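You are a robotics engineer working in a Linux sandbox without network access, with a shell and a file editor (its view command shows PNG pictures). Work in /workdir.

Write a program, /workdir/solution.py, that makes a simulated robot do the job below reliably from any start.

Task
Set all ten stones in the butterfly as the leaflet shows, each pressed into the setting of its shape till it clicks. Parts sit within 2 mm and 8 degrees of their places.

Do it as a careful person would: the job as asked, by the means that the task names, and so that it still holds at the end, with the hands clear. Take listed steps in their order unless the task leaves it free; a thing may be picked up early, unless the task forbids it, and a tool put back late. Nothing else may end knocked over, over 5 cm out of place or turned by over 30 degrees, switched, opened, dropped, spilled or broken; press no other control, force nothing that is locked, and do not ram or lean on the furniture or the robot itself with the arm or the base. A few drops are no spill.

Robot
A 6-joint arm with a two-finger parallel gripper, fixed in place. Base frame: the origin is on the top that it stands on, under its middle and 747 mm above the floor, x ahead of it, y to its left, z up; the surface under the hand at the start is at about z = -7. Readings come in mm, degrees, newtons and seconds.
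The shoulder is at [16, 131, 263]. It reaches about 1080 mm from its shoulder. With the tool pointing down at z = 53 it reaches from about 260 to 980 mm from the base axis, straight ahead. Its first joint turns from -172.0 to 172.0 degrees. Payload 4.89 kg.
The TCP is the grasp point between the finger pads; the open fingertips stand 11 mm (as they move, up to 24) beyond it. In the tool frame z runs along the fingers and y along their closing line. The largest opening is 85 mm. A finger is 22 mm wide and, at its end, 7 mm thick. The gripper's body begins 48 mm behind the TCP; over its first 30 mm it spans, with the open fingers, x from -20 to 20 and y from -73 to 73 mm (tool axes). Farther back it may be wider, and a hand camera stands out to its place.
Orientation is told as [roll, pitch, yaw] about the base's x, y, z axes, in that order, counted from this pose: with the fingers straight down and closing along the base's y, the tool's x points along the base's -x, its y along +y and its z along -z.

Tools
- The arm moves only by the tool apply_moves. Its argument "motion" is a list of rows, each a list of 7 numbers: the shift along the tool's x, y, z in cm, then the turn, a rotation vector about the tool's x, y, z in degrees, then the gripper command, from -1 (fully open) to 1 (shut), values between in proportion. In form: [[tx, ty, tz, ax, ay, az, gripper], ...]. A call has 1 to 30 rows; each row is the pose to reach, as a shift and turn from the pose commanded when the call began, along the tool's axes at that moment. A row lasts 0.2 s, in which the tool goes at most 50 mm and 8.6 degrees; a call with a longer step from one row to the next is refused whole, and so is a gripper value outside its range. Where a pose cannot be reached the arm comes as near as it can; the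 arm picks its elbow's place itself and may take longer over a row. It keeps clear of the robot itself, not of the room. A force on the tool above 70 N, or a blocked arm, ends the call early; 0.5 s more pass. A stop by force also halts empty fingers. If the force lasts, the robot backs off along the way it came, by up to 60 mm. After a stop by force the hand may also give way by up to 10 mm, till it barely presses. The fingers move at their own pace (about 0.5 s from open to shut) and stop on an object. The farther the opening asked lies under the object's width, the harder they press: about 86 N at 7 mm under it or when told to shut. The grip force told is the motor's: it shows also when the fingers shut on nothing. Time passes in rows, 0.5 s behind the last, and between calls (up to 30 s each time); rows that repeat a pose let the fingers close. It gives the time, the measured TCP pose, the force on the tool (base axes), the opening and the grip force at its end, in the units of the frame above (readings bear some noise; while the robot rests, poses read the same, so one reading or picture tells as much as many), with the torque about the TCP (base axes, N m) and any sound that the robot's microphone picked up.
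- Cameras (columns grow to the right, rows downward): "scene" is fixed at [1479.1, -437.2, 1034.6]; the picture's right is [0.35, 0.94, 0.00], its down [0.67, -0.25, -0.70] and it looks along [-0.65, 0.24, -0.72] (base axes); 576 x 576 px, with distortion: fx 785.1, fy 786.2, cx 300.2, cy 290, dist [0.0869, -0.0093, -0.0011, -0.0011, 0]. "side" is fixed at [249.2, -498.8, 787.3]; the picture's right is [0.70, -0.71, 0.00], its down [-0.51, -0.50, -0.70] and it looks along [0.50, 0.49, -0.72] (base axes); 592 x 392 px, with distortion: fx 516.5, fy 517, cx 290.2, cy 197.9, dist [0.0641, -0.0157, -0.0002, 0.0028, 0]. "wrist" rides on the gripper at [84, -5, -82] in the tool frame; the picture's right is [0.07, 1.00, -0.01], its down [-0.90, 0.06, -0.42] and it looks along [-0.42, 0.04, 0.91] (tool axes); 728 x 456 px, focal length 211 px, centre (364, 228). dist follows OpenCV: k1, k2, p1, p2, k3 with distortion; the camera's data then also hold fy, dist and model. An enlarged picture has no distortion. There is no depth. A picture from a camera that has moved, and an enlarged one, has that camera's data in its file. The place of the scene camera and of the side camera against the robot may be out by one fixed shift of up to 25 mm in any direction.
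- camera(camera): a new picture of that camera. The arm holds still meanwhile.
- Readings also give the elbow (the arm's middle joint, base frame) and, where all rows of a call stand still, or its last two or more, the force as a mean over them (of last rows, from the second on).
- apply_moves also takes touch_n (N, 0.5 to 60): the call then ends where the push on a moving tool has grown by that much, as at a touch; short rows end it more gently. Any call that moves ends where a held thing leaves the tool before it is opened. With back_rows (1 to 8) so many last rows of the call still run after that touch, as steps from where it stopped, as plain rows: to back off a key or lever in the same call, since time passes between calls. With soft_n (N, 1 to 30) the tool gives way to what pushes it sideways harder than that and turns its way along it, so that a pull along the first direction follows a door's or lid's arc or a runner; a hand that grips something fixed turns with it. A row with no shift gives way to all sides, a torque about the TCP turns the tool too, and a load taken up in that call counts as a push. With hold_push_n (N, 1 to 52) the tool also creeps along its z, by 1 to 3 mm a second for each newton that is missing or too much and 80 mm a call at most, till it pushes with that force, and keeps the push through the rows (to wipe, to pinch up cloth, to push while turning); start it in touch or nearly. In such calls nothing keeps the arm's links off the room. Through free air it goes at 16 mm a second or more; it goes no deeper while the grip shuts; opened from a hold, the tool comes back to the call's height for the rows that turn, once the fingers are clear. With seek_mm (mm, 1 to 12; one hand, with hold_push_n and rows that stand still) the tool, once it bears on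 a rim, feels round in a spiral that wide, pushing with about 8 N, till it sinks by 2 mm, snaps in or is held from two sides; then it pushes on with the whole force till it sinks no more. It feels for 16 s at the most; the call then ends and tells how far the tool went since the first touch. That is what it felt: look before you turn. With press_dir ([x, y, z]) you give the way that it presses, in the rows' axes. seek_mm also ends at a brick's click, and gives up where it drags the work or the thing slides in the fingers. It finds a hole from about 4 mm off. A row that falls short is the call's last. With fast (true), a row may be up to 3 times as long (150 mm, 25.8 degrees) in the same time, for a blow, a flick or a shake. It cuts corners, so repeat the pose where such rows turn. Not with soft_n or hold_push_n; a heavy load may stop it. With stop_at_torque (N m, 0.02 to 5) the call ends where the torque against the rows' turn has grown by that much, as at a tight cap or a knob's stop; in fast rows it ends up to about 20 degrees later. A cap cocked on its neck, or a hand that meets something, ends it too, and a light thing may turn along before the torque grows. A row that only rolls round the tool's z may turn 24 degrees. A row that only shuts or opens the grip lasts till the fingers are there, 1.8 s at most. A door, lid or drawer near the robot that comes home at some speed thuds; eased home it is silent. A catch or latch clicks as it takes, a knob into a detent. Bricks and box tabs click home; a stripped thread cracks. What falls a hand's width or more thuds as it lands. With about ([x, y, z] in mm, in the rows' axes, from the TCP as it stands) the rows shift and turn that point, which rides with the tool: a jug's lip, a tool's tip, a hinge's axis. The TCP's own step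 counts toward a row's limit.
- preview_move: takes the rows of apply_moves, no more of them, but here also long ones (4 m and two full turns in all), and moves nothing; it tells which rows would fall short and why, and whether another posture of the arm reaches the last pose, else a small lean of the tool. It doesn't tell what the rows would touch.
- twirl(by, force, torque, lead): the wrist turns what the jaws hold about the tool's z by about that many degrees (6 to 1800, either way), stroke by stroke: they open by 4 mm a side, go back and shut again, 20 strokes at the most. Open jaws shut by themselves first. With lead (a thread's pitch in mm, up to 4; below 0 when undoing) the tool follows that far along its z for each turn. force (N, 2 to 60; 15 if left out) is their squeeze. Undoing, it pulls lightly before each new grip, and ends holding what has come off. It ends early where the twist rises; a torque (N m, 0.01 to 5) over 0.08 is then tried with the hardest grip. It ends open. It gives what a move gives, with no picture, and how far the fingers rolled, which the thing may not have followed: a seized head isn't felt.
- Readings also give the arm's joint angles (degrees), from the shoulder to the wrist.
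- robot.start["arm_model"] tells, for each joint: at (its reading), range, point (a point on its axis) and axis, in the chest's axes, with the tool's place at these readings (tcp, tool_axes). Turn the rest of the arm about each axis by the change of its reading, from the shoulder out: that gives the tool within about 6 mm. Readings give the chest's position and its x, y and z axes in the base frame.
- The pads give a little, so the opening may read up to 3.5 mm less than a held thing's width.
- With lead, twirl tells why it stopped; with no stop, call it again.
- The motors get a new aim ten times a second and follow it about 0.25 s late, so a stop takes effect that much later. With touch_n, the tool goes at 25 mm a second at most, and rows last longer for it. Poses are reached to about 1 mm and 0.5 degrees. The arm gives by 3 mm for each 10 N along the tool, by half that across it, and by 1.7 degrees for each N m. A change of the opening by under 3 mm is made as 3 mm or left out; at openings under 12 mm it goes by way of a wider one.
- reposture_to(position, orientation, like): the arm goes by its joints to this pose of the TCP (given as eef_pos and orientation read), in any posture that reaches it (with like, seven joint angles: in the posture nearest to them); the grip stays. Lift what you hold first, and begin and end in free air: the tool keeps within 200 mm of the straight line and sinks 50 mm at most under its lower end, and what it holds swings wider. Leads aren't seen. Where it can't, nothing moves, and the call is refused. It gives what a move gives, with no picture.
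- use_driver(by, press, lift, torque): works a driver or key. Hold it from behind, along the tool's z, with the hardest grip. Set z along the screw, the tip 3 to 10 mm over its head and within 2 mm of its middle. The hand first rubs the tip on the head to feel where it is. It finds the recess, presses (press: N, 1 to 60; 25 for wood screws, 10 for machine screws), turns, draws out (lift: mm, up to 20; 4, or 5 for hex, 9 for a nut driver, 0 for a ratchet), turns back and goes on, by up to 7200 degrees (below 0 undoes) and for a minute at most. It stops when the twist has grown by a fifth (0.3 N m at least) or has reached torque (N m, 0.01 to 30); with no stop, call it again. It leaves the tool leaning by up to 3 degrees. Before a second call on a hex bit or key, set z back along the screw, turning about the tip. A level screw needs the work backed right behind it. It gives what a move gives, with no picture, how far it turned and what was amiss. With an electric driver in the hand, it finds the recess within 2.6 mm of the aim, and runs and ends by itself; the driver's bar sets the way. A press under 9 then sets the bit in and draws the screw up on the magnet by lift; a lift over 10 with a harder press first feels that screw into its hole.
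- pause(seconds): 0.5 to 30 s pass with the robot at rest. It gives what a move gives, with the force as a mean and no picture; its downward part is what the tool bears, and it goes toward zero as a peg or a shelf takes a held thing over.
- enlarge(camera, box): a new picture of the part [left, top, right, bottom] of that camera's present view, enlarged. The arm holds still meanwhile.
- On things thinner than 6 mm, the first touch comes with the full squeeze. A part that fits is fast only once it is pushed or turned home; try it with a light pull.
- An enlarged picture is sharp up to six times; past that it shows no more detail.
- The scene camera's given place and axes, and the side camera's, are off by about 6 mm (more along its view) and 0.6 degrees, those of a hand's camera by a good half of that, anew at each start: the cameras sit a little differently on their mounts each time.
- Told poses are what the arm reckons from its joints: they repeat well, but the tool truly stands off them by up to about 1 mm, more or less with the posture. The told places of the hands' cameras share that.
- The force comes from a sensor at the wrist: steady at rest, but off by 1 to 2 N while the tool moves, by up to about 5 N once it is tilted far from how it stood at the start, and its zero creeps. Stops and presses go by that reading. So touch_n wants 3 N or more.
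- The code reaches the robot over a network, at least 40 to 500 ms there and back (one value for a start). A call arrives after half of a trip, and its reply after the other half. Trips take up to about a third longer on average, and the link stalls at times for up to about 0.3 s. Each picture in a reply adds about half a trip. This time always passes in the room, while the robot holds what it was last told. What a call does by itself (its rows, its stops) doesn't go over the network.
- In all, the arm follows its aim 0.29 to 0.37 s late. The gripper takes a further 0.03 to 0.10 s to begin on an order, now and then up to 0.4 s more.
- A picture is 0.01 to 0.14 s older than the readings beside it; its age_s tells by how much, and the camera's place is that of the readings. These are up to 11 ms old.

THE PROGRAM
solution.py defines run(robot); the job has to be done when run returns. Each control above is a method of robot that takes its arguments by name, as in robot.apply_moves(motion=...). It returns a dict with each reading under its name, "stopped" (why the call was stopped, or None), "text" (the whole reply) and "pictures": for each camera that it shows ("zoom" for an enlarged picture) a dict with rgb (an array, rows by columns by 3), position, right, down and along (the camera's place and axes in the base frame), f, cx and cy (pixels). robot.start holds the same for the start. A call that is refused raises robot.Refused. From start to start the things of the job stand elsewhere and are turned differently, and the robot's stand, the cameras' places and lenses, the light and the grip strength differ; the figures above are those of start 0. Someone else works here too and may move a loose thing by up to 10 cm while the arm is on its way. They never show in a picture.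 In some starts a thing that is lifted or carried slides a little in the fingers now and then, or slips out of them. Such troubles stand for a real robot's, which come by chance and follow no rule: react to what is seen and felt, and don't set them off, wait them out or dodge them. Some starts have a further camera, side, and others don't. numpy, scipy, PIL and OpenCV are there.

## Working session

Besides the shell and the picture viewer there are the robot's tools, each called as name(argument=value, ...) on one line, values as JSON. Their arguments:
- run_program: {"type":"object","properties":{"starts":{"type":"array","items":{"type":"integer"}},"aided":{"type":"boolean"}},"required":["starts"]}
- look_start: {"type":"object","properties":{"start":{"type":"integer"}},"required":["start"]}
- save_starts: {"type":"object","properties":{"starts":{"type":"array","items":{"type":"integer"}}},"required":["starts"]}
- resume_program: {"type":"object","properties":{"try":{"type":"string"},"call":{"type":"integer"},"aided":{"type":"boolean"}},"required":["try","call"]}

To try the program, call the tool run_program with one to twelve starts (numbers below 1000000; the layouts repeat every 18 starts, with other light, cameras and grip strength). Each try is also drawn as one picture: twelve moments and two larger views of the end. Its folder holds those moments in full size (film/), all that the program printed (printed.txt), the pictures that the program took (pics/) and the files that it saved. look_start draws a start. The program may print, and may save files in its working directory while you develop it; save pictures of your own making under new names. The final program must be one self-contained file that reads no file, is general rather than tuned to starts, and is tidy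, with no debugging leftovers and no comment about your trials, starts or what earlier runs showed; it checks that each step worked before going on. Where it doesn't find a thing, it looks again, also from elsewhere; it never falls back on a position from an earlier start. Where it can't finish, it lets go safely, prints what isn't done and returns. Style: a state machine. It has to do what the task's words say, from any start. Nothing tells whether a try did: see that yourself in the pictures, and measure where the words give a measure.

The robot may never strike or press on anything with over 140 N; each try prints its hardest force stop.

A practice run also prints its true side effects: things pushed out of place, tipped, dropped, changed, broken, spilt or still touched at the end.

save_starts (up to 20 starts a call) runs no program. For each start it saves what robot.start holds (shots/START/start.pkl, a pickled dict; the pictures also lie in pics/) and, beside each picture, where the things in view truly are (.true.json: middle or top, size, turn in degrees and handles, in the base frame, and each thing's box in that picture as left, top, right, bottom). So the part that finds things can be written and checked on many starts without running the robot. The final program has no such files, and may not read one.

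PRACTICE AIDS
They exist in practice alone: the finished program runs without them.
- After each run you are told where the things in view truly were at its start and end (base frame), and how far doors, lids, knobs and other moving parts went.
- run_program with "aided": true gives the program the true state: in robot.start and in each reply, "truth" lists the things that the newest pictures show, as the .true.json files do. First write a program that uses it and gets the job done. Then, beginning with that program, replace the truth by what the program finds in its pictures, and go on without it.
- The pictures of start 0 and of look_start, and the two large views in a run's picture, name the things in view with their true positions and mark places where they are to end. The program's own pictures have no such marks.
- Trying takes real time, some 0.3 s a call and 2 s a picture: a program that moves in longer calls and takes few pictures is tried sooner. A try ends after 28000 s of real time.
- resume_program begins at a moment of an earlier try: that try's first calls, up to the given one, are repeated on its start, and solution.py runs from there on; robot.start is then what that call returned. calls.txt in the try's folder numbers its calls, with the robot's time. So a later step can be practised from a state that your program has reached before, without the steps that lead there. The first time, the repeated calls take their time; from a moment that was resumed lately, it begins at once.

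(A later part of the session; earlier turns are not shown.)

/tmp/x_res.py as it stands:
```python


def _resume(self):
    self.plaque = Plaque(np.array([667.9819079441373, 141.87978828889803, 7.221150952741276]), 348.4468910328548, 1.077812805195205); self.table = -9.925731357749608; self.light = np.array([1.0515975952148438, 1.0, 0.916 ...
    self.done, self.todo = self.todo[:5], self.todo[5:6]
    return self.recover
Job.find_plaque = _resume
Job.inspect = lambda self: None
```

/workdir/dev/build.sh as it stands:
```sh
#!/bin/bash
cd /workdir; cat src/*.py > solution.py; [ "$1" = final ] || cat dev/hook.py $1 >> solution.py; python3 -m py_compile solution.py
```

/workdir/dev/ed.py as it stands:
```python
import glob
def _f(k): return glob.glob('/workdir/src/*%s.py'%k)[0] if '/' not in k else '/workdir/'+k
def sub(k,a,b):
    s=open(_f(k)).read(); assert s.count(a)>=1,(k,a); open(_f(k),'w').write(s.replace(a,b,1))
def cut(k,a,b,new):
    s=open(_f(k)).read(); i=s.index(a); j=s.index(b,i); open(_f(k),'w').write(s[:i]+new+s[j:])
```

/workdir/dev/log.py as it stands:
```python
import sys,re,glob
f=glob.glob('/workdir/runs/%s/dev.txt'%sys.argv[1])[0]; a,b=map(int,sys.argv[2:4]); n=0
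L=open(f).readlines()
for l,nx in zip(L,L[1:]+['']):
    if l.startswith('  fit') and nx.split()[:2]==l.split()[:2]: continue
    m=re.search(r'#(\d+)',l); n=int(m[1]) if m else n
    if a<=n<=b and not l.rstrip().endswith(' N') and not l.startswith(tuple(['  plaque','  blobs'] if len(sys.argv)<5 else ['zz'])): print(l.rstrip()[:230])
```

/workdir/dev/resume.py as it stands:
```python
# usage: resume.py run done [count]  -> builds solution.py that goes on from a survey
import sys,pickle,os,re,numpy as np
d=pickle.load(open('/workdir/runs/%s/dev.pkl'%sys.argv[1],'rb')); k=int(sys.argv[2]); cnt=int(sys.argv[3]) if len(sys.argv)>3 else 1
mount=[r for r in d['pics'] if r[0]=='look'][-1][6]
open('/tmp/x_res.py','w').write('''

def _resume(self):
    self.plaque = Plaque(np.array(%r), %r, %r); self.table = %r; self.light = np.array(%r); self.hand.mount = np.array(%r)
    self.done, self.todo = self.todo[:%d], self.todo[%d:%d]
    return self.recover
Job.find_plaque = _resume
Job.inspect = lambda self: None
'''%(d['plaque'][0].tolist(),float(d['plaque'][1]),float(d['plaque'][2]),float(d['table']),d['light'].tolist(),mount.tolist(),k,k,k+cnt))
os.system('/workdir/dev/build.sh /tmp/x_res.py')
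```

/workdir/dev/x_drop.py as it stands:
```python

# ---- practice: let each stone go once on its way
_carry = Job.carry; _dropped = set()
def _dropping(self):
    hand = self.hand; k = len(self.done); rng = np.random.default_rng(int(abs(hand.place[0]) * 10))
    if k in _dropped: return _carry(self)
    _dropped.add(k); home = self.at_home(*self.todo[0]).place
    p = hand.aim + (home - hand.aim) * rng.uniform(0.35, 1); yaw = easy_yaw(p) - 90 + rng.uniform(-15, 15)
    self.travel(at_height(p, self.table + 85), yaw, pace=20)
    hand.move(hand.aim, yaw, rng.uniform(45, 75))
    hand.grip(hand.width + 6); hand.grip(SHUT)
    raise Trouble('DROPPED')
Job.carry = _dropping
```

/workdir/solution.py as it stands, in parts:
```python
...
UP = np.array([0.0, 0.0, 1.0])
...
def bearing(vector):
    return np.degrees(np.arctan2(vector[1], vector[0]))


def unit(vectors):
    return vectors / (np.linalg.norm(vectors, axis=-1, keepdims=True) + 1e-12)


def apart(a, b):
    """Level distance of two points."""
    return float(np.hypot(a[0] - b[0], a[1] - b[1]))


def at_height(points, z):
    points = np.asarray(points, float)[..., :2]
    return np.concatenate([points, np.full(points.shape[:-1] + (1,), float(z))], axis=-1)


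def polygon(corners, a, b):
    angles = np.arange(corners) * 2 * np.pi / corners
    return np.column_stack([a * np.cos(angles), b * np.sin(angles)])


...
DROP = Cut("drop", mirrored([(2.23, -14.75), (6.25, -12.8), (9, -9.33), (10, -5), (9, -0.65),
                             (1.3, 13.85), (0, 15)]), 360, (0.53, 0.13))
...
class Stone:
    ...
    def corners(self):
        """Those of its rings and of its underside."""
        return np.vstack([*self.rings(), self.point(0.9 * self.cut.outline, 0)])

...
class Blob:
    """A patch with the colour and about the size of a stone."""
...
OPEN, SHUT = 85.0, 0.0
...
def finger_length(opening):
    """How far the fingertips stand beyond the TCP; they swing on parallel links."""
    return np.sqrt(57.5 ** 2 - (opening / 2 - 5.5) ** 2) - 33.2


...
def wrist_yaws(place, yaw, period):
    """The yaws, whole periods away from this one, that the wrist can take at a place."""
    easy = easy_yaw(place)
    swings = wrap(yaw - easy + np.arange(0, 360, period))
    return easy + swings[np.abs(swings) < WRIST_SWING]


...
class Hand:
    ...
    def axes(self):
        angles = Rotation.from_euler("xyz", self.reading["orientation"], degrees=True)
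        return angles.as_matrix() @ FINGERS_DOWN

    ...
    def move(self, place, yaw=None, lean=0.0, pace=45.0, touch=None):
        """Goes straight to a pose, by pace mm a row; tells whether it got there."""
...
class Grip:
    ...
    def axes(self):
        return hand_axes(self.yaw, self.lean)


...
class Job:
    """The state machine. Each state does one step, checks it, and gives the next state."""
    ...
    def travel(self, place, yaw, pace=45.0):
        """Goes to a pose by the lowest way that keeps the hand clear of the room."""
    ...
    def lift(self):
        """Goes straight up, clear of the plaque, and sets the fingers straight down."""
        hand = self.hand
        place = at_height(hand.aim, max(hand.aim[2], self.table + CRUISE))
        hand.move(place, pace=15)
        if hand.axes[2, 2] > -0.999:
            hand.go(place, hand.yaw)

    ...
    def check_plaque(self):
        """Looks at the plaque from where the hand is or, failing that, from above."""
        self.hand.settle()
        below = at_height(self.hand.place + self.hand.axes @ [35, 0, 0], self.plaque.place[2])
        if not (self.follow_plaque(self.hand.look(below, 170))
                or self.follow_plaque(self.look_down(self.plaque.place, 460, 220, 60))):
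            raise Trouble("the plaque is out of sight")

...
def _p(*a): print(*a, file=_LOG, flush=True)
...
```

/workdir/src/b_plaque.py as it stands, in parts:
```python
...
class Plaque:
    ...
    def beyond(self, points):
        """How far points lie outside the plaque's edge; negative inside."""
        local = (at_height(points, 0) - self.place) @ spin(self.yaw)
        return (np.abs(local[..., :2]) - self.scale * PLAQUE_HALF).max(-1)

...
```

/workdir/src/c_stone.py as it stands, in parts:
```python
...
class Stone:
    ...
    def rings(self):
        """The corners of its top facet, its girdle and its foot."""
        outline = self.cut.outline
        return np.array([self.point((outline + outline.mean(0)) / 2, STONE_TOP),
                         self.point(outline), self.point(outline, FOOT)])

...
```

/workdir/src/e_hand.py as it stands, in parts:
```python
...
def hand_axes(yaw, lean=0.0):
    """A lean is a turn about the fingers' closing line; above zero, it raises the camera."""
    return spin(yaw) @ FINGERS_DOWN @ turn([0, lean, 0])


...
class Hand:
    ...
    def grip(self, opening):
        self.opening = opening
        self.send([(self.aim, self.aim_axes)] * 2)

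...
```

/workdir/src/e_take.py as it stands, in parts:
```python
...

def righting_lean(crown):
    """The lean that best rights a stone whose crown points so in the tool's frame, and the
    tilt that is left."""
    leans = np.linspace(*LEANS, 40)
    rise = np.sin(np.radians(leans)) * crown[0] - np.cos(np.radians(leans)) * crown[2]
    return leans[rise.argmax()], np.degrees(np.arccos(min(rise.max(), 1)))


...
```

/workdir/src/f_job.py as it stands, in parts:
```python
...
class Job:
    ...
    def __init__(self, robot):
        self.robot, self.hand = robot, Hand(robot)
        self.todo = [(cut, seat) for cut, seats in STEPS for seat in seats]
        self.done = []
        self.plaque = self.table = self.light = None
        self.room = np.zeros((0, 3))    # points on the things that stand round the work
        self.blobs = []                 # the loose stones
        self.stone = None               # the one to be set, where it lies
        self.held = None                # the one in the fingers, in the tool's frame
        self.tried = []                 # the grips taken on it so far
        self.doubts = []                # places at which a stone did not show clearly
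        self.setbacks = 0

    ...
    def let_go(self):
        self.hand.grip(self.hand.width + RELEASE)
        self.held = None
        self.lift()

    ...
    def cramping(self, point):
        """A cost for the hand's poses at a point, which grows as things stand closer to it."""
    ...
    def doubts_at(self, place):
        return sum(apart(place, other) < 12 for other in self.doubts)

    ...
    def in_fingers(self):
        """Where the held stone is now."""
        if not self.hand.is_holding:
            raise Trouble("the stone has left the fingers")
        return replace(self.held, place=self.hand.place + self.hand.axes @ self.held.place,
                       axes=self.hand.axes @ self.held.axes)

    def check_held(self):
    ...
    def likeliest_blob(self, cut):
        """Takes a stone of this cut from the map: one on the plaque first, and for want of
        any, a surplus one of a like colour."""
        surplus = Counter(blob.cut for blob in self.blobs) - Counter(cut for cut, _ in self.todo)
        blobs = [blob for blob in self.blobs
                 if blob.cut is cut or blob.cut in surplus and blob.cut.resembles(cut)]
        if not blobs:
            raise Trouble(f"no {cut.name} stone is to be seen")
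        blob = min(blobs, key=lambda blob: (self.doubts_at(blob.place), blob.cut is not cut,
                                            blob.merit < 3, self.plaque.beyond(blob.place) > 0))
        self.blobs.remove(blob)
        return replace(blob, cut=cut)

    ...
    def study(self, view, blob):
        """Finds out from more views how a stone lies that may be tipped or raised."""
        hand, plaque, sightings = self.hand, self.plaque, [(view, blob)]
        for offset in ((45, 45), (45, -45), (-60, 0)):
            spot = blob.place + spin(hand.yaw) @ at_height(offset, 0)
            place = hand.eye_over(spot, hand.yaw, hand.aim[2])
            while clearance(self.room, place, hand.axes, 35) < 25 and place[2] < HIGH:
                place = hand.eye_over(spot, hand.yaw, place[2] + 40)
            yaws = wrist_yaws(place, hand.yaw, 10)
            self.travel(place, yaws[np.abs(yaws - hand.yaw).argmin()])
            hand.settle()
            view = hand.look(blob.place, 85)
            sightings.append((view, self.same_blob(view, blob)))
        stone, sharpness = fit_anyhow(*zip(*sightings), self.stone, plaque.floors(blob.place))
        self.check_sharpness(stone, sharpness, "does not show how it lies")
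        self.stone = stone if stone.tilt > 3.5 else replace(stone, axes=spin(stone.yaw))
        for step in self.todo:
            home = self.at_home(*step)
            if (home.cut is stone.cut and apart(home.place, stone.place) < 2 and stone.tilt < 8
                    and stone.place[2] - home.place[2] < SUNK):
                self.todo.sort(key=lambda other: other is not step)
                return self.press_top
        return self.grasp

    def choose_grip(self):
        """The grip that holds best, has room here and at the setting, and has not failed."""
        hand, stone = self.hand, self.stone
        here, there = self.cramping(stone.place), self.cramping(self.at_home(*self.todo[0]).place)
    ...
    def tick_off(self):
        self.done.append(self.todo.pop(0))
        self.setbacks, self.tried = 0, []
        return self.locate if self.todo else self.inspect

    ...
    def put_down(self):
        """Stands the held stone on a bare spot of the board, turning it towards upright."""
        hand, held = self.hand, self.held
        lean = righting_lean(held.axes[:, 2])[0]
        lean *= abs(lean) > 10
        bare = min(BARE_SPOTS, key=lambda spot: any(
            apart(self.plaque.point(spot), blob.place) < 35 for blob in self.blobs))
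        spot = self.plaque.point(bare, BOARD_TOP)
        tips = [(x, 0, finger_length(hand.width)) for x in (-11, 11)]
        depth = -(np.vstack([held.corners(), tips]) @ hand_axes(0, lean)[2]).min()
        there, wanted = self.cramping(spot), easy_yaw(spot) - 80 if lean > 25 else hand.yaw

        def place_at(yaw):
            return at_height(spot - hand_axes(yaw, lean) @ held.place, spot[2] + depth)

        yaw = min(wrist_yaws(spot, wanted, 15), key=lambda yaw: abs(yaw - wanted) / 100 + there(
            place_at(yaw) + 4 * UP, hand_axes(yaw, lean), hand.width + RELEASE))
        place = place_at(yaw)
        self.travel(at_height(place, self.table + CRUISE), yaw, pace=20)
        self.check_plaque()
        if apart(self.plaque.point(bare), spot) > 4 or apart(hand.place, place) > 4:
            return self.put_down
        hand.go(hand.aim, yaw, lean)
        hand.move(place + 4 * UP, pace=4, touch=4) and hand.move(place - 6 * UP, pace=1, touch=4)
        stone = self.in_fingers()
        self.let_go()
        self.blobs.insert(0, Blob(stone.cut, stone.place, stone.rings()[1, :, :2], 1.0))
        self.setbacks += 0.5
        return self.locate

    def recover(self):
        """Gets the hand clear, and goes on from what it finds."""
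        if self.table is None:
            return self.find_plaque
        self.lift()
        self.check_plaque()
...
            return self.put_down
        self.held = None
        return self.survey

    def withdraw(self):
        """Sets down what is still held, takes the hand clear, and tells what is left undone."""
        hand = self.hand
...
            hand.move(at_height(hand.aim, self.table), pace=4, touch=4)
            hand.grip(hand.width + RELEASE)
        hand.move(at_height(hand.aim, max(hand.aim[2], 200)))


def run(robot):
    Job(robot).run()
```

resume_program(try="025_start112", call=1085, aided=true)

```text
start 112: the program ran to its end; ended at 1733 s after 242 calls; force stops 0; side effects: none; picture: runs/030_start112/film.png
truly, at the start (base frame, mm): butterfly plaque middle [666.0, 141.0, 1.0], turned -12.0 degrees; long stone middle [414.0, -35.0, -2.0], turned 141.0 degrees; hexagon stone middle [924.0, -49.0, -2.0], turned -162.0 degrees; oval stone middle [846.0, 186.0, -2.0], turned -147.0 degrees; oval stone middle [732.0, -79.0, -2.0], turned -88.0 degrees; drop stone middle [678.0, -66.0, -2.0], turned -150.0 degrees; drop stone middle [616.0, 7.0, -2.0], turned -30.0 degrees; round stone middle [420.0, 312.0, -2.0], turned -168.0 degrees; round stone middle [491.0, 215.0, -2.0], turned -10.0 degrees; square stone middle [522.0, -5.0, -2.0], turned 45.0 degrees; square stone middle [875.0, 87.0, -2.0], turned 5.0 degrees; lab beaker middle [422.0, 96.0, 38.0], turned 70.0 degrees
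truly, at the end (base frame, mm): butterfly plaque middle [666.0, 141.0, 1.0], turned -12.0 degrees; long stone middle [665.0, 133.0, 15.0], turned -12.0 degrees; hexagon stone middle [673.0, 175.0, 15.0], turned 49.0 degrees; oval stone middle [628.0, 170.0, 15.0], turned 168.0 degrees; oval stone middle [714.0, 152.0, 15.0], turned 168.0 degrees; drop stone middle [625.0, 120.0, 15.0], turned -12.0 degrees; drop stone middle [696.0, 105.0, 15.0], turned -12.0 degrees; round stone middle [420.0, 312.0, -2.0], turned -168.0 degrees; round stone middle [491.0, 215.0, -2.0], turned -10.0 degrees; square stone middle [522.0, -5.0, -2.0], turned 45.0 degrees; square stone middle [875.0, 87.0, -2.0], turned 5.0 degrees; leaflet middle [701.0, 387.0, 128.0], turned -10.0 degrees; lab beaker middle [422.0, 96.0, 38.0], turned 70.0 degrees; toadstool figure middle [320.0, 116.0, 26.0], turned -1.0 degrees; fish figure middle [321.0, 185.0, 23.0], turned -1.0 degrees
Setback: stopped in row 1: the held thing left the tool; the commanded pose is now the measured one
```

```bash
cd /workdir; python3 dev/log.py '030_*' 0 400 | grep -v "SURVEY\|RECOVER\|LOCATE\|STUDY\|GRASP" | cut -c1-150 | head -60
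```

```text
  fit #66 [651.0, 69.5, 17.5] yaw 75.8 tilt 0.0 sharp 0.08 d [-1.9, 0.8, -0.0] -8.2 TRUE [651.0, 71.0, 13.0] 5.0 tilt 90
  fit #75 [651.5, 64.8, 14.3] yaw -171.5 tilt 91.9 sharp 0.23 d [-8.7, 0.1, -0.9] -177.5 TRUE [651.0, 71.0, 13.0] 5.0 tilt 90
  choose [651.7, 69.5, 31.1] yaw 95 lean 0 width 29.4 play 9.0 plain 0 cost 2.20
  fit #79 [651.9, 64.7, 14.3] yaw -173.2 tilt 91.9 sharp 0.21 d [0.2, -0.4, 0.0] -1.7 TRUE [651.0, 71.0, 13.0] 5.0 tilt 90
  fit #82 [652.2, 65.1, 14.3] yaw -174.9 tilt 91.9 sharp 0.26 d [-0.1, -0.7, 0.0] -3.4 TRUE [651.0, 71.0, 13.0] 5.0 tilt 90
  grip 27.9 28.0 F 0.4 [-1.3, 0.5, 1.8] clear 19 swing -101
  grip 24.7 27.3 F 16.5 [-1.0, 0.9, 2.5] clear 20 swing -101
  grip 21.5 25.5 F 33.4 [-3.3, 1.2, 8.3] clear 20 swing -101
  grip 18.3 23.4 F 37.6 [-1.0, 0.6, 2.7] clear 21 swing -101
  pick True 22.8 33.9 [652.5, 68.9, 46.4]
PUT_DOWN #94 t=1540 real=100 drop [652.5, 68.9, 46.4] 94.9 22.8
    #96 {} [652.5, 69.1, 54.5] [-0.8, 0.7, -0.5] 18.9 stopped in row 1: the held thing left the tool; the commanded pose is now the measured one
  !! put_down Trouble('stopped in row 1: the held thing left the tool; the commanded pose is now the measured one')
  fit #162 [664.9, 71.6, 17.5] yaw 74.8 tilt 0.0 sharp 0.09 d [0.7, 1.0, 0.0] -5.2 TRUE [665.0, 71.0, 13.0] 2.0 tilt 90
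  fit #171 [665.0, 73.7, 13.8] yaw 1.9 tilt 89.8 sharp 0.44 d [0.5, -0.0, -0.3] 1.9 TRUE [665.0, 71.0, 13.0] 2.0 tilt 90
  choose [665.6, 69.2, 30.8] yaw -89 lean 0 width 29.6 play 9.0 plain 0 cost 2.08
  fit #175 [665.1, 73.7, 13.8] yaw 2.4 tilt 89.8 sharp 0.62 d [-0.1, 0.1, 0.0] 0.5 TRUE [665.0, 71.0, 13.0] 2.0 tilt 90
  fit #178 [665.0, 74.1, 13.8] yaw 1.9 tilt 89.8 sharp 0.53 d [0.3, 0.1, 0.0] 0.0 TRUE [665.0, 71.0, 13.0] 2.0 tilt 90
  grip 28.1 28.0 F 0.4 [-1.2, 0.5, 2.0] clear 45 swing 82
  grip 24.9 26.9 F 18.1 [-1.3, 0.7, 3.6] clear 45 swing 82
  grip 21.7 25.9 F 33.2 [-1.7, 1.0, 6.6] clear 45 swing 82
  grip 18.5 23.4 F 37.3 [-1.0, 0.3, 2.8] clear 45 swing 82
  pick True 22.8 33.7 [665.9, 69.6, 46.7]
PUT_DOWN #190 t=1654 real=190 drop [665.9, 69.6, 46.7] -88.6 22.8
    #197 {'touch_n': 4} [654.4, 56.4, 27.6] [0.3, 0.8, -1.6] 22.8 stopped in row 7: the force on the tool changed by as much as was asked; the command
  grip 28.8 28.7 F 0.1 [0.3, 0.4, -2.6] clear 45 swing 42
  fit #203 [651.5, 73.0, 17.5] yaw 52.0 tilt 0.0 sharp 0.70 d [-0.8, 0.1, 0.0] 2.0 TRUE [651.0, 73.0, 13.0] 52.0 tilt 0
  fit #212 [651.4, 72.5, 15.3] yaw 52.0 tilt 0.8 sharp 0.61 d [-2.8, -2.6, -2.1] 88.0 TRUE [651.0, 73.0, 13.0] 52.0 tilt 0
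  choose [655.6, 69.2, 34.9] yaw -25 lean 0 width 21.0 play 9.0 plain 1 cost 0.02
  fit #216 [651.5, 72.5, 15.3] yaw 51.7 tilt 0.0 sharp 0.67 d [-0.1, 0.0, -0.0] -0.4 TRUE [651.0, 73.0, 13.0] 52.0 tilt 0
  fit #219 [651.4, 72.5, 15.3] yaw 51.8 tilt 0.0 sharp 0.70 d [0.0, -0.0, 0.0] -0.2 TRUE [651.0, 73.0, 13.0] 52.0 tilt 0
  grip 19.5 20.6 F 16.5 [-0.4, 0.5, 0.5] clear 45 swing 19
  grip 0.0 20.6 F 62.3 [-0.6, 0.5, 0.7] clear 45 swing 19
  fit #223 [651.2, 72.5, 24.1] yaw 51.6 tilt 0.0 sharp 0.68 d [-0.3, 0.0, -0.2] -0.2 TRUE [651.0, 72.0, 21.0] 52.0 tilt 0
CARRY #223 t=1711 real=246 drop [655.2, 69.3, 43.7] -24.8 20.6
ALIGN #227 t=1716 real=250 drop [695.7, 98.7, 54.0] -88.3 20.6
  fit #228 [696.7, 103.7, 34.4] yaw -11.5 tilt 0.4 sharp 0.62 d [0.0, -0.2, 0.0] 0.3 TRUE [697.0, 104.0, 32.0] -12.0 tilt 0
  fit #232 [696.2, 104.2, 24.2] yaw -12.2 tilt 0.4 sharp 0.65 d [-0.0, -0.1, -0.0] -0.1 TRUE [696.0, 104.0, 22.0] -12.0 tilt 0
PRESS #232 t=1719 real=254 drop [695.2, 99.2, 43.8] -88.7 20.6
    #233 {'hold_push_n': 5.0} [695.1, 99.4, 38.4] [-2.1, 0.7, 5.4] 20.6
    #234 {'hold_push_n': 13} [695.1, 99.6, 38.3] [-3.0, -0.9, 11.9] 20.6
    #235 {'hold_push_n': 22} [694.9, 99.3, 37.4] [-4.7, 1.5, 23.4] 20.6 heard: snap
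    #236 {'hold_push_n': 1} [695.0, 99.3, 37.4] [-2.9, 2.3, 1.7] 20.6
  grip 26.6 26.2 F 0.2 [-0.3, 0.5, 0.2] clear 45 swing 86
END real=263
```

```bash
cd /workdir && python3 dev/resume.py 025_start112 5 && cat >> solution.py <<'E'

def _topple(self):
    hand, stone = self.hand, self.stone
    way = -unit(at_height(stone.axes[:, 2], 0)); corners = stone.corners(); top = corners[corners[:, 2].argmax()]
    high = corners[corners[:, 2] > top[2] - 1.5].mean(0)
    yaw = min(wrist_yaws(stone.place, bearing(way) - 90, 180), key=lambda y: abs(y - hand.yaw))
    back = ((corners - high) @ way).min()
    start = at_height(high + (back - 10) * way, top[2] - 5.5 + finger_length(SHUT))
    self.travel(start + 30 * UP, yaw); hand.move(start, pace=4, touch=5)
    for k in range(8):
        hand.move(hand.aim + 3 * way + 0.7 * UP, pace=1.5, touch=5)
        _p(k, [(t['centre'], t['tilt']) for t in self.robot.camera(camera='wrist')['truth'] if 'drop' in t['name'] and apart(t['centre'], stone.place) < 40])
Job.grasp = _topple
def _rec(self):
    self.lift(); self.check_plaque(); self.blobs = [Blob(DROP, np.array([651., 71, 17.5]), polygon(6, 10, 10) + (651, 71), 9)]
    return self.locate
Job.recover = _rec
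E
```

```text
(no output)
```

resume_program(try="025_start112", call=1085, aided=true)

```text
start 112: the program ran to its end; ended at 1465 s after 37 calls; force stops 0; side effects: none; picture: runs/031_start112/film.png
truly, at the start (base frame, mm): butterfly plaque middle [666.0, 141.0, 1.0], turned -12.0 degrees; long stone middle [414.0, -35.0, -2.0], turned 141.0 degrees; hexagon stone middle [924.0, -49.0, -2.0], turned -162.0 degrees; oval stone middle [846.0, 186.0, -2.0], turned -147.0 degrees; oval stone middle [732.0, -79.0, -2.0], turned -88.0 degrees; drop stone middle [678.0, -66.0, -2.0], turned -150.0 degrees; drop stone middle [616.0, 7.0, -2.0], turned -30.0 degrees; round stone middle [420.0, 312.0, -2.0], turned -168.0 degrees; round stone middle [491.0, 215.0, -2.0], turned -10.0 degrees; square stone middle [522.0, -5.0, -2.0], turned 45.0 degrees; square stone middle [875.0, 87.0, -2.0], turned 5.0 degrees; lab beaker middle [422.0, 96.0, 38.0], turned 70.0 degrees
truly, at the end (base frame, mm): butterfly plaque middle [666.0, 141.0, 1.0], turned -12.0 degrees; long stone middle [664.0, 133.0, 15.0], turned -12.0 degrees; hexagon stone middle [673.0, 175.0, 15.0], turned 49.0 degrees; oval stone middle [627.0, 170.0, 15.0], turned 168.0 degrees; oval stone middle [713.0, 152.0, 15.0], turned 168.0 degrees; drop stone middle [624.0, 120.0, 15.0], turned -12.0 degrees; drop stone middle [651.0, 56.0, 13.0], turned 67.0 degrees; round stone middle [420.0, 312.0, -2.0], turned -168.0 degrees; round stone middle [491.0, 215.0, -2.0], turned -10.0 degrees; square stone middle [522.0, -5.0, -2.0], turned 45.0 degrees; square stone middle [875.0, 87.0, -2.0], turned 5.0 degrees; lab beaker middle [422.0, 96.0, 38.0], turned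 70.0 degrees; leaflet middle [701.0, 387.0, 128.0], turned -10.0 degrees; toadstool figure middle [320.0, 116.0, 26.0], turned -1.0 degrees; fish figure middle [321.0, 185.0, 23.0], turned -1.0 degrees; candle middle [295.0, 250.0, 38.0], turned -1.0 degrees
Not done: the drop stone at (34, -28) on the plaque.
```

```bash
cd /workdir; cat runs/031*/dev.txt | cut -c1-150 | tail -12
```

```text
  fit #6 [650.7, 72.5, 17.5] yaw 82.0 tilt 0.0 sharp 0.13 d [1.4, 0.8, 0.0] -0.0 TRUE [651.0, 71.0, 13.0] 5.0 tilt 90
STUDY #6 t=1421 real=5 drop [660.6, 22.9, 100.1] -85.8 0.0
  fit #15 [650.7, 73.7, 13.6] yaw 5.1 tilt 89.9 sharp 0.40 d [0.4, 0.1, -0.4] -0.9 TRUE [651.0, 71.0, 13.0] 5.0 tilt 90
0 [([651.0, 71.0, 13.0], 90)]
1 [([651.0, 71.0, 13.0], 90)]
2 [([651.0, 70.0, 14.0], 89)]
3 [([651.0, 69.0, 14.0], 85)]
4 [([651.0, 67.0, 15.0], 75)]
5 [([651.0, 66.0, 15.0], 68)]
6 [([651.0, 65.0, 16.0], 60)]
7 [([651.0, 64.0, 16.0], 54)]
END real=55
```

```bash
cd /workdir && grep -c "def topple" src/f_job.py; python3 dev/log.py 025_start110 1495 1690 | grep -v "SURVEY\|RECOVER\|LOCATE\|STUDY\|GRASP" | cut -c1-150 | head -30; grep -n "clear -[0-9]\|clear [0-3] " runs/025_start1*/dev.txt | cut -c1-150 | head
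```

```text
0
  fit #1501 [690.8, 311.7, 6.8] yaw 8.0 tilt 0.0 sharp 0.57 d [0.1, -0.1, 0.0] 2.0 TRUE [690.0, 312.0, 4.0] -38.0 tilt 0
  choose [689.0, 314.7, 27.0] yaw 120 lean 0 width 15.5 play 9.0 plain 1 cost 0.19
  fit #1507 [690.4, 311.7, 6.8] yaw 6.1 tilt 0.0 sharp 0.58 d [-0.2, 0.3, 0.0] -1.9 TRUE [690.0, 312.0, 4.0] -38.0 tilt 0
    #1508 {'touch_n': 5} [689.6, 314.0, 30.5] [0.9, -2.1, -0.9] 24.8 stopped in row 5: the force on the tool changed by as much as was asked; the comm
  !! grasp Trouble('the fingers do not get down to the stone')
  fit #1576 [690.7, 311.8, 6.8] yaw 7.4 tilt 0.0 sharp 0.58 d [0.1, -0.1, 0.0] 1.4 TRUE [690.0, 312.0, 4.0] -38.0 tilt 0
  choose [688.8, 318.5, 27.0] yaw 105 lean 0 width 15.3 play 9.0 plain 1 cost 0.57
  fit #1581 [690.6, 311.6, 6.8] yaw 6.6 tilt 0.0 sharp 0.64 d [0.1, 0.2, -0.0] -0.9 TRUE [690.0, 312.0, 4.0] -38.0 tilt 0
    #1582 {'touch_n': 5} [689.0, 317.9, 30.5] [0.4, -1.5, -0.6] 24.0 stopped in row 5: the force on the tool changed by as much as was asked; the comm
  !! grasp Trouble('the fingers do not get down to the stone')
  fit #1650 [690.7, 311.8, 6.8] yaw 7.9 tilt 0.0 sharp 0.56 d [0.1, -0.0, 0.0] -0.1 TRUE [690.0, 312.0, 4.0] -38.0 tilt 0
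  choose [689.7, 315.2, 27.0] yaw 106 lean 0 width 15.3 play 4.5 plain 1 cost 0.54
  fit #1655 [690.6, 311.9, 6.8] yaw 6.3 tilt 0.0 sharp 0.60 d [-0.1, 0.1, 0.0] -1.6 TRUE [690.0, 312.0, 4.0] -38.0 tilt 0
  fit #1658 [690.4, 311.6, 6.8] yaw 8.4 tilt 0.0 sharp 0.57 d [0.1, 0.4, 0.0] 0.5 TRUE [690.0, 312.0, 4.0] -38.0 tilt 0
  grip 13.8 15.1 F 16.6 [1.0, -0.6, -0.8] clear -3 swing -90
  grip 0.0 15.1 F 44.5 [0.8, -0.5, -0.4] clear -3 swing -90
  fit #1662 [690.9, 311.9, 15.6] yaw 7.9 tilt 0.0 sharp 0.57 d [-0.2, -0.5, -0.1] -0.5 TRUE [690.0, 312.0, 13.0] -38.0 tilt 0
CARRY #1662 t=2686 real=2149 round [690.0, 315.7, 35.5] 105.9 15.1
ALIGN #1667 t=2693 real=2155 round [702.4, 266.1, 61.9] 58.0 15.1
  fit #1668 [700.2, 262.8, 41.8] yaw -37.4 tilt 0.2 sharp 0.59 d [0.1, 0.1, 0.1] 2.7 TRUE [700.0, 263.0, 39.0] -86.0 tilt 0
  fit #1672 [701.3, 263.3, 29.2] yaw -41.8 tilt 0.6 sharp 0.58 d [-0.1, -0.1, -0.1] -1.9 TRUE [701.0, 264.0, 27.0] -88.0 tilt 1
  fit #1676 [701.2, 263.4, 30.2] yaw -38.3 tilt 0.2 sharp 0.56 d [-0.1, 0.1, -0.0] 1.5 TRUE [701.0, 264.0, 28.0] -86.0 tilt 0
  fit #1680 [701.1, 263.4, 29.4] yaw -35.1 tilt 0.2 sharp 0.55 d [0.0, -0.1, 0.0] 4.7 TRUE [701.0, 264.0, 27.0] -88.0 tilt 0
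PRESS #1683 t=2708 real=2169 round [703.1, 265.7, 50.1] 51.1 15.1
    #1684 {'hold_push_n': 5.0} [703.1, 265.8, 43.6] [-1.2, -0.7, 4.3] 15.1
    #1685 {'hold_push_n': 13} [703.1, 266.0, 43.5] [-0.2, 1.5, 12.1] 15.1
    #1686 {'hold_push_n': 22} [703.0, 266.0, 43.5] [-0.6, -0.1, 20.3] 15.1
    #1687 {'hold_push_n': 1} [703.0, 265.9, 43.6] [0.5, -0.4, 0.0] 15.1
  grip 21.1 20.7 F 0.0 [0.5, -0.8, 0.0] clear 27 swing -39
PRESS_TOP #1689 t=2720 real=2181 round [702.8, 266.0, 61.6] 50.8 20.7
runs/025_start109/dev.txt:508:  grip 14.5 15.7 F 2.6 [0.7, -0.6, 3.9] clear 0 swing -166
runs/025_start109/dev.txt:509:  grip 11.3 15.7 F 27.8 [1.8, -1.9, 2.9] clear 0 swing -166
runs/025_start110/dev.txt:128:  grip 17.7 18.9 F 2.2 [-0.1, -0.2, -0.7] clear -1 swing 114
runs/025_start110/dev.txt:129:  grip 14.5 18.9 F 17.9 [-0.1, -0.2, -0.6] clear -1 swing 114
runs/025_start110/dev.txt:594:  grip 13.8 15.1 F 16.6 [1.0, -0.6, -0.8] clear -3 swing -90
runs/025_start110/dev.txt:595:  grip 0.0 15.1 F 44.5 [0.8, -0.5, -0.4] clear -3 swing -90
```

```bash
cd /workdir && grep -q "def topple" src/f_job.py || python3 - <<'E'
exec(open('dev/ed.py').read())
sub('job','''                return self.press_top
        return self.grasp
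''','''                return self.press_top
        if stone.cut is DROP and abs(stone.tilt - 90) < 15:
            self.toppling = not self.toppling
            return self.topple if self.toppling else self.grasp
        return self.grasp
''')
sub('job','''        self.doubts = [] ''','''        self.toppling = False           # tipping it over was tried last, not gripping it
        self.doubts = [] ''')
sub('job','''        self.setbacks, self.tried = 0, []
''','''        self.setbacks, self.tried, self.toppling = 0, [], False
''')
sub('job','''        stone = self.in_fingers()
        self.let_go()
        self.blobs.insert(0, Blob(stone.cut, stone.place, stone.rings()[1, :, :2], 1.0))
        self.setbacks += 0.5
        return self.locate
''','''        stone = self.in_fingers()
        self.let_go()
        return self.begin_again(stone)

    def topple(self):
        """Tips a stone that stands on a flank onto its underside, with the shut fingers.

        A drop that lies so offers them only a slope to grip.
        """
        hand, stone = self.hand, self.stone
        way, corners = -unit(at_height(stone.axes[:, 2], 0)), stone.corners()
        ridge = corners[corners[:, 2] > corners[:, 2].max() - 1.5].mean(0)
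        start = ridge - 19 * way + (finger_length(SHUT) - 5) * UP
        end = start + 31 * way + 3.5 * UP
        there = self.cramping(ridge)
        cost, yaw = min((sum(there(place, hand_axes(yaw), SHUT) for place in (start, end)), yaw)
                        for yaw in wrist_yaws(ridge, bearing(way) - 90, 180))
        if cost > 1:
            return self.grasp
        self.travel(start + 30 * UP, yaw)
        if hand.move(start, pace=4, touch=4):
            hand.move(end, pace=1.5, touch=4)
        self.lift()
        return self.begin_again(replace(stone, place=stone.place + 14 * way))

    def begin_again(self, stone):
        """Puts a stone back on the map, and gives the state that takes it from there."""
        self.blobs.insert(0, Blob(stone.cut, stone.place, stone.rings()[1, :, :2], np.inf))
        self.setbacks += 0.5
        return self.locate
''')
E
python3 - <<'E'
exec(open('/workdir/dev/ed.py').read())
s=open('/workdir/src/f_job.py').read()
if 'blob.merit < np.inf' not in s:
    sub('job','''        blob = min(blobs, key=lambda blob: (self.doubts_at(blob.place), blob.cut is not cut,
                                            blob.merit < 3, self.plaque.beyond(blob.place) > 0))
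''','''        blob = min(blobs, key=lambda blob: (
            blob.merit < np.inf, self.doubts_at(blob.place), blob.cut is not cut, blob.merit < 3,
            self.plaque.beyond(blob.place) > 0))
''')
    sub('job','''one on the plaque first, and for want of
        any, a surplus one of a like colour."""''','''first the one just handled, or one on the
        plaque; for want of any, a surplus one of a like colour."""''')
    sub('job','''        hand.move(place + 4 * UP, pace=4, touch=4) and hand.move(place - 6 * UP, pace=1, touch=4)
''','''        if hand.move(place + 4 * UP, pace=4, touch=4):
            hand.move(place - 6 * UP, pace=1, touch=4)
''')
E
cd /workdir; dev/build.sh dev/x_drop.py; awk 'length>100{print FILENAME": "FNR}' src/*.py; sed -n '/def recover/,$p' src/f_job.py
```

```text
    def recover(self):
        """Gets the hand clear, and goes on from what it finds."""
        if self.table is None:
            return self.find_plaque
        self.lift()
        self.check_plaque()
        if self.held is not None and self.hand.is_holding:
            return self.put_down
        self.held = None
        return self.survey

    def withdraw(self):
        """Sets down what is still held, takes the hand clear, and tells what is left undone."""
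        hand = self.hand
        if self.held is not None and hand.is_holding:
            hand.move(at_height(hand.aim, self.table), pace=4, touch=4)
            hand.grip(hand.width + RELEASE)
        hand.move(at_height(hand.aim, max(hand.aim[2], 200)))


def run(robot):
    Job(robot).run()
```

```bash
cd /workdir && python3 - <<'E'
exec(open('/workdir/dev/ed.py').read())
s=open('/workdir/src/f_job.py').read()
if 'def carried' not in open('/workdir/src/e_take.py').read():
    sub('take','''def righting_lean(''','''def carried(held, place, axes):
    """Where a stone is that a tool with this pose holds so."""
    return replace(held, place=place + axes @ held.place, axes=axes @ held.axes)


def righting_lean(''')
    sub('job','''        return replace(self.held, place=self.hand.place + self.hand.axes @ self.held.place,
                       axes=self.hand.axes @ self.held.axes)
''','''        return carried(self.held, self.hand.place, self.hand.axes)
''')
    sub('job','''        stone = self.in_fingers()
        self.let_go()
''','''        stone = carried(held, hand.place, hand.axes)
        self.let_go()
''')
    sub('job','''        self.lift()
        self.check_plaque()
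''','''        self.lift()
        self.hand.grip(SHUT)
        self.check_plaque()
''')
E
dev/build.sh dev/x_drop.py; grep -n "carried" src/*.py
```

```text
src/e_take.py:27:def carried(held, place, axes):
src/f_job.py:179:        return carried(self.held, self.hand.place, self.hand.axes)
src/f_job.py:546:        stone = carried(held, hand.place, hand.axes)
```

run_program(starts=[111,113,114,116], aided=true)

```text
start 111: the program ran to its end; ended at 2689 s after 1573 calls; force stops 0; side effects: none; picture: runs/032_start111/film.png
truly, at the start (base frame, mm): butterfly plaque middle [-17.0, 646.0, 1.0], turned -1.0 degrees; long stone middle [148.0, 457.0, -2.0], turned 36.0 degrees; hexagon stone middle [73.0, 779.0, -2.0], turned -124.0 degrees; oval stone middle [14.0, 766.0, -2.0], turned 46.0 degrees; oval stone middle [83.0, 418.0, -2.0], turned 170.0 degrees; drop stone middle [8.0, 910.0, -2.0], turned -54.0 degrees; drop stone middle [28.0, 435.0, -2.0], turned -154.0 degrees; round stone middle [82.0, 864.0, -2.0], turned 15.0 degrees; round stone middle [15.0, 516.0, -2.0], turned -137.0 degrees; square stone middle [122.0, 741.0, -2.0], turned 22.0 degrees; square stone middle [-18.0, 873.0, -2.0], turned 86.0 degrees; candle middle [-196.0, 350.0, 36.0], turned 86.0 degrees; candle middle [-201.0, 281.0, 36.0], turned 86.0 degrees; star figure middle [-137.0, 311.0, 27.0], turned 86.0 degrees; fish figure middle [-133.0, 372.0, 22.0], turned 86.0 degrees; number two middle [-141.0, 251.0, 29.0], turned 86.0 degrees
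truly, at the end (base frame, mm): butterfly plaque middle [-17.0, 648.0, 1.0], turned -1.0 degrees; long stone middle [-17.0, 640.0, 13.0], turned -1.0 degrees; hexagon stone middle [-16.0, 678.0, 13.0], turned 179.0 degrees; oval stone middle [-55.0, 666.0, 13.0], turned 0.0 degrees; oval stone middle [23.0, 665.0, 13.0], turned -1.0 degrees; drop stone middle [-14.0, 588.0, 12.0], turned 104.0 degrees; drop stone middle [-49.0, 622.0, 13.0], turned 0.0 degrees; round stone middle [82.0, 864.0, -2.0], turned 15.0 degrees; round stone middle [15.0, 516.0, -2.0], turned -137.0 degrees; square stone middle [122.0, 741.0, -2.0], turned 22.0 degrees; square stone middle [-18.0, 873.0, -2.0], turned 86.0 degrees; toadstool figure middle [-68.0, 368.0, 25.0], turned 86.0 degrees; fish figure middle [-133.0, 372.0, 22.0], turned 86.0 degrees; leaflet middle [-237.0, 779.0, 121.0], turned 87.0 degrees; clover figure middle [-72.0, 307.0, 26.0], turned 86.0 degrees; candle cup middle [-7.0, 302.0, 13.0], turned 86.0 degrees
Setback: DROPPED
Setback: DROPPED
Setback: DROPPED
Setback: DROPPED
Setback: DROPPED
Setback: DROPPED
Setback: the drop stone does not show how it lies
Setback: the drop stone is not where it was
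Setback: the drop stone is not where it was
Setback: the drop stone is not where it was
Setback: the drop stone is not where it was
Not done: the drop stone at (34, -28) on the plaque.
Not done: the round stone at (-73, 47) on the plaque.
Not done: the round stone at (73, 47) on the plaque.
Not done: the square stone at (-65, -52) on the plaque.
Not done: the square stone at (65, -52) on the plaque.

start 113: the program ran to its end; ended at 2813 s after 2181 calls; force stops 0; side effects: none; picture: runs/032_start113/film.png
truly, at the start (base frame, mm): butterfly plaque middle [689.0, -28.0, 9.0], turned 167.0 degrees; long stone middle [608.0, -208.0, 5.0], turned -163.0 degrees; hexagon stone middle [474.0, -76.0, 5.0], turned 8.0 degrees; oval stone middle [845.0, -239.0, 5.0], turned 143.0 degrees; oval stone middle [576.0, 80.0, 5.0], turned 88.0 degrees; drop stone middle [513.0, -88.0, 5.0], turned -24.0 degrees; drop stone middle [718.0, -219.0, 5.0], turned 28.0 degrees; round stone middle [537.0, -121.0, 5.0], turned -100.0 degrees; round stone middle [451.0, 113.0, 5.0], turned -75.0 degrees; square stone middle [478.0, -141.0, 5.0], turned -52.0 degrees; square stone middle [954.0, 148.0, 5.0], turned 132.0 degrees; leaflet middle [660.0, 259.0, 127.0], turned 4.0 degrees; candle middle [345.0, 180.0, 42.0], turned 17.0 degrees; fish figure middle [386.0, 131.0, 28.0], turned 17.0 degrees; candle middle [282.0, 161.0, 42.0], turned 17.0 degrees; star figure middle [331.0, 115.0, 33.0], turned 17.0 degrees
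truly, at the end (base frame, mm): butterfly plaque middle [688.0, -28.0, 9.0], turned 167.0 degrees; long stone middle [690.0, -20.0, 21.0], turned 167.0 degrees; hexagon stone middle [681.0, -59.0, 21.0], turned -73.0 degrees; oval stone middle [644.0, -37.0, 21.0], turned -12.0 degrees; oval stone middle [723.0, -55.0, 21.0], turned -13.0 degrees; drop stone middle [661.0, 7.0, 21.0], turned 167.0 degrees; drop stone middle [727.0, -9.0, 21.0], turned 167.0 degrees; round stone middle [748.0, -90.0, 21.0], turned -170.0 degrees; round stone middle [607.0, -57.0, 21.0], turned -36.0 degrees; square stone middle [637.0, 37.0, 21.0], turned -13.0 degrees; square stone middle [762.0, 8.0, 21.0], turned -103.0 degrees; leaflet middle [660.0, 259.0, 127.0], turned 4.0 degrees; toadstool figure middle [404.0, 72.0, 31.0], turned 17.0 degrees; lab beaker middle [940.0, -80.0, 46.0], turned 47.0 degrees; fish figure middle [386.0, 131.0, 28.0], turned 17.0 degrees; candle cup middle [367.0, -4.0, 20.0], turned 17.0 degrees
truly, parts that move: light switch rocker turns from -7 (shut) to 7 (open) degrees: 7 at the start, 7 to 7 on the way, 7 at the end
Setback: DROPPED
Setback: DROPPED
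Setback: DROPPED
Setback: DROPPED
Setback: DROPPED
Setback: DROPPED
Setback: DROPPED
Setback: DROPPED
Setback: DROPPED
Setback: the square stone is not where it was
Setback: the square stone is not where it was
Setback: the square stone is not where it was
Setback: the fingers do not get down to the stone
Setback: the square stone is not where it was
Setback: the fingers do not get down to the stone
Setback: DROPPED

start 114: the program ran to its end; ended at 2976 s after 1853 calls; force stops 1, the hardest at 70 N; side effects: none; picture: runs/032_start114/film.png
truly, at the start (base frame, mm): butterfly plaque middle [670.0, 75.0, 8.0], turned 14.0 degrees; long stone middle [457.0, 206.0, 4.0], turned -54.0 degrees; hexagon stone middle [563.0, -62.0, 4.0], turned -99.0 degrees; oval stone middle [452.0, 137.0, 4.0], turned 11.0 degrees; oval stone middle [429.0, -11.0, 4.0], turned 72.0 degrees; drop stone middle [845.0, -84.0, 4.0], turned -12.0 degrees; drop stone middle [857.0, -6.0, 4.0], turned -161.0 degrees; round stone middle [864.0, 145.0, 4.0], turned -52.0 degrees; round stone middle [878.0, 50.0, 4.0], turned 130.0 degrees; square stone middle [944.0, -2.0, 4.0], turned 23.0 degrees; square stone middle [401.0, -97.0, 4.0], turned -124.0 degrees; toadstool figure middle [364.0, 105.0, 31.0], turned 7.0 degrees; candle cup middle [310.0, 31.0, 19.0], turned 7.0 degrees; clover figure middle [301.0, 97.0, 32.0], turned 7.0 degrees; fish figure middle [355.0, 172.0, 28.0], turned 7.0 degrees; candle cup middle [248.0, 23.0, 19.0], turned 7.0 degrees
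truly, at the end (base frame, mm): butterfly plaque middle [671.0, 77.0, 8.0], turned 14.0 degrees; long stone middle [673.0, 69.0, 22.0], turned -166.0 degrees; hexagon stone middle [663.0, 111.0, 22.0], turned 14.0 degrees; oval stone middle [709.0, 108.0, 22.0], turned 14.0 degrees; oval stone middle [623.0, 86.0, 22.0], turned 14.0 degrees; drop stone middle [643.0, 39.0, 22.0], turned 14.0 degrees; drop stone middle [714.0, 57.0, 22.0], turned 14.0 degrees; round stone middle [736.0, 146.0, 22.0], turned 172.0 degrees; round stone middle [582.0, 107.0, 22.0], turned -75.0 degrees; square stone middle [753.0, 40.0, 22.0], turned -166.0 degrees; square stone middle [617.0, 5.0, 22.0], turned -166.0 degrees; leaflet middle [640.0, 384.0, 136.0], turned -1.0 degrees; toadstool figure middle [364.0, 105.0, 31.0], turned 7.0 degrees; fish figure middle [355.0, 172.0, 28.0], turned 7.0 degrees; candle cup middle [310.0, 31.0, 19.0], turned 7.0 degrees; clover figure middle [301.0, 97.0, 32.0], turned 7.0 degrees
Setback: DROPPED
Setback: DROPPED
Setback: DROPPED
Setback: DROPPED
Setback: DROPPED
Setback: DROPPED
Setback: DROPPED
Setback: DROPPED
Setback: DROPPED
Setback: the square stone is not where it was
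Setback: DROPPED

start 116: the program ran to its end; ended at 3080 s after 1883 calls; force stops 0; side effects: none; picture: runs/032_start116/film.png
truly, at the start (base frame, mm): butterfly plaque middle [650.0, 94.0, 4.0], turned 8.0 degrees; long stone middle [610.0, -119.0, 1.0], turned -11.0 degrees; hexagon stone middle [868.0, 30.0, 1.0], turned 20.0 degrees; oval stone middle [439.0, -61.0, 1.0], turned 32.0 degrees; oval stone middle [859.0, -42.0, 1.0], turned 100.0 degrees; drop stone middle [634.0, -72.0, 1.0], turned -58.0 degrees; drop stone middle [480.0, 92.0, 1.0], turned -140.0 degrees; round stone middle [783.0, -49.0, 1.0], turned -112.0 degrees; round stone middle [896.0, 3.0, 1.0], turned 160.0 degrees; square stone middle [806.0, 43.0, 1.0], turned -2.0 degrees; square stone middle [575.0, -60.0, 1.0], turned 84.0 degrees; leaflet middle [717.0, 329.0, 120.0], turned 0.0 degrees; toadstool figure middle [306.0, 98.0, 28.0], turned 3.0 degrees; lab beaker middle [389.0, 263.0, 41.0], turned -152.0 degrees
truly, at the end (base frame, mm): butterfly plaque middle [650.0, 94.0, 4.0], turned 8.0 degrees; long stone middle [651.0, 86.0, 18.0], turned 8.0 degrees; hexagon stone middle [645.0, 127.0, 18.0], turned 8.0 degrees; oval stone middle [605.0, 108.0, 18.0], turned 8.0 degrees; oval stone middle [689.0, 119.0, 18.0], turned -172.0 degrees; drop stone middle [619.0, 61.0, 18.0], turned 8.0 degrees; drop stone middle [688.0, 71.0, 18.0], turned 8.0 degrees; round stone middle [569.0, 132.0, 18.0], turned -151.0 degrees; round stone middle [717.0, 152.0, 18.0], turned 31.0 degrees; square stone middle [723.0, 51.0, 18.0], turned -172.0 degrees; square stone middle [591.0, 32.0, 18.0], turned 98.0 degrees; leaflet middle [717.0, 329.0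, 120.0], turned 0.0 degrees; lab beaker middle [389.0, 263.0, 41.0], turned -152.0 degrees; toadstool figure middle [306.0, 98.0, 28.0], turned 3.0 degrees; fish figure middle [302.0, 163.0, 25.0], turned 3.0 degrees
Setback: DROPPED
Setback: DROPPED
Setback: DROPPED
Setback: the oval stone is not where it was
Setback: stopped in row 9: the held thing left the tool; the commanded pose is now the measured one
Setback: DROPPED
Setback: DROPPED
Setback: DROPPED
Setback: DROPPED
Setback: DROPPED
Setback: DROPPED
Setback: the square stone is not where it was
Setback: DROPPED
```

```bash
cd /workdir; python3 dev/rep.py $(ls runs | tail -1 | cut -c1-3) v
```

```text
032_start111 END real=2425 {'calibrate': 1, 'survey': 11, 'study': 25, 'press': 5, 'put_down': 8} snap@ 13 13 13 5 13 seeks 0 minclear -3
    #1181   !! study Trouble('the drop stone does not show how it lies')
    #1278   !! grasp Trouble('the drop stone is not where it was')
    #1375   !! grasp Trouble('the drop stone is not where it was')
    #1472   !! grasp Trouble('the drop stone is not where it was')
    #1572   !! grasp Trouble('the drop stone is not where it was')
    #218 long  [#197 1/0 0.50]
    #339 hexagon  [#319 1/0 0.51]
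    #501 oval  [#441 12/12 0.57] put [#481 1/0 0.66]
    #667 oval  [#604 50/49 0.66] put [#646 0/0 0.61]
    #945 drop  [#683 2/0 0.48] [#776 180/180 0.55] put [#817 93/90 0.36] [#833 177/180 0.57] put [#873 90/90 0.42] put [#914 1/0 0.66]
032_start113 END real=2704 {'calibrate': 1, 'survey': 17, 'study': 23, 'put_down': 9, 'press': 10} snap@ 22 22 13 13 13 22 13 13 13 13 seeks 0 minclear 7
    #1452   !! grasp Trouble('the square stone is not where it was')
    #1568   !! grasp Trouble('the square stone is not where it was')
    #1649   !! grasp Trouble('the square stone is not where it was')
    #1731   !! grasp Trouble('the fingers do not get down to the stone')
    #1816   !! grasp Trouble('the square stone is not where it was')
    #1898   !! grasp Trouble('the fingers do not get down to the stone')
    #258 long  [#194 11/12 0.55] put [#233 0/0 0.62]
    #409 hexagon  put [#389 1/0 0.39]
    #619 oval  put [#456 0/0 0.62] [#549 7/8 0.53] put [#587 1/0 0.58]
    #820 oval  [#721 174/174 0.53] put [#760 90/90 0.46] put [#799 0/0 0.64]
    #987 drop  [#921 8/9 0.63] put [#959 1/0 0.55]
    #1223 round  [#1203 1/0 0.49]
    #1344 round  [#1324 0/0 0.53]
    #1544 square  [#1445 179/66 0.61] !
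    #2172 square  [#1561 179/180 0.54] ! [#1645 179/180 0.52] ! [#1726 179/180 0.54] ! [#1809 178/180 0.53] ! [#1893 179/180 0.56] ! [#1976 179/180 0.57] put [#2018 91/90 0.51] put [#2057 1/0 0.49] [#2150 2/0 0.41]
032_start114 END real=2681 {'calibrate': 1, 'survey': 12, 'put_down': 10, 'study': 23, 'press': 10} snap@ 13 13 22 20 20 13 22 13 13 13 seeks 2 minclear -4
    #1501   !! grasp Trouble('the square stone is not where it was')
    #293 long  put [#141 0/0 0.56] [#234 12/12 0.54] put [#272 0/0 0.49]
    #458 hexagon  [#394 133/131 0.51] put [#434 0/0 0.49]
    #791 oval  [#589 90/90 0.42] put [#633 0/0 0.70] [#726 12/12 0.48] put [#767 0/0 0.57]
    #1026 drop  [#892 90/90 0.43] [#908 90/90 0.37] put [#946 90/90 0.57] [#962 91/90 0.49] put [#1006 1/0 0.59]
    #1149 drop  [#1129 0/0 0.63]
    #1272 round  [#1252 1/0 0.53]
    #1394 round  [#1374 1/0 0.60]
    #1592 square  [#1495 101/90 0.36] !
    #1844 square  [#1609 94/90 0.38] put [#1649 1/0 0.49] [#1742 130/129 0.51] put [#1785 92/90 0.40] put [#1824 2/0 0.49]
032_start116 END real=2760 {'calibrate': 1, 'survey': 14, 'study': 16, 'press': 10, 'press_top': 8, 'put_down': 6} snap@ 32 52 42 42 42 32 22 52 22 32 seeks 0 minclear -5
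    #463   !! grasp Trouble('the oval stone is not where it was')
    #568   !! put_down Trouble('stopped in row 9: the held thing left the tool; the commanded pose is now the measured 
    #1596   !! grasp Trouble('the square stone is not where it was')
    #220 long  [#194 0/0 0.51]
    #351 hexagon  [#331 1/0 0.49]
    #665 oval  ! [#542 92/90 0.55] put ! [#645 0/0 0.58]
    #797 oval  [#777 1/0 0.59]
    #969 drop  [#910 15/15 0.60] put [#949 0/0 0.67]
    #1141 drop  [#1083 6/6 0.57] put [#1121 3/0 0.44]
    #1325 round  [#1254 91/90 0.46] put [#1293 0/0 0.59]
    #1864 square  [#1592 155/90 0.31] ! [#1673 92/90 0.49] put [#1713 1/0 0.54] [#1806 10/12 0.44] put [#1844 0/0 0.41]
```

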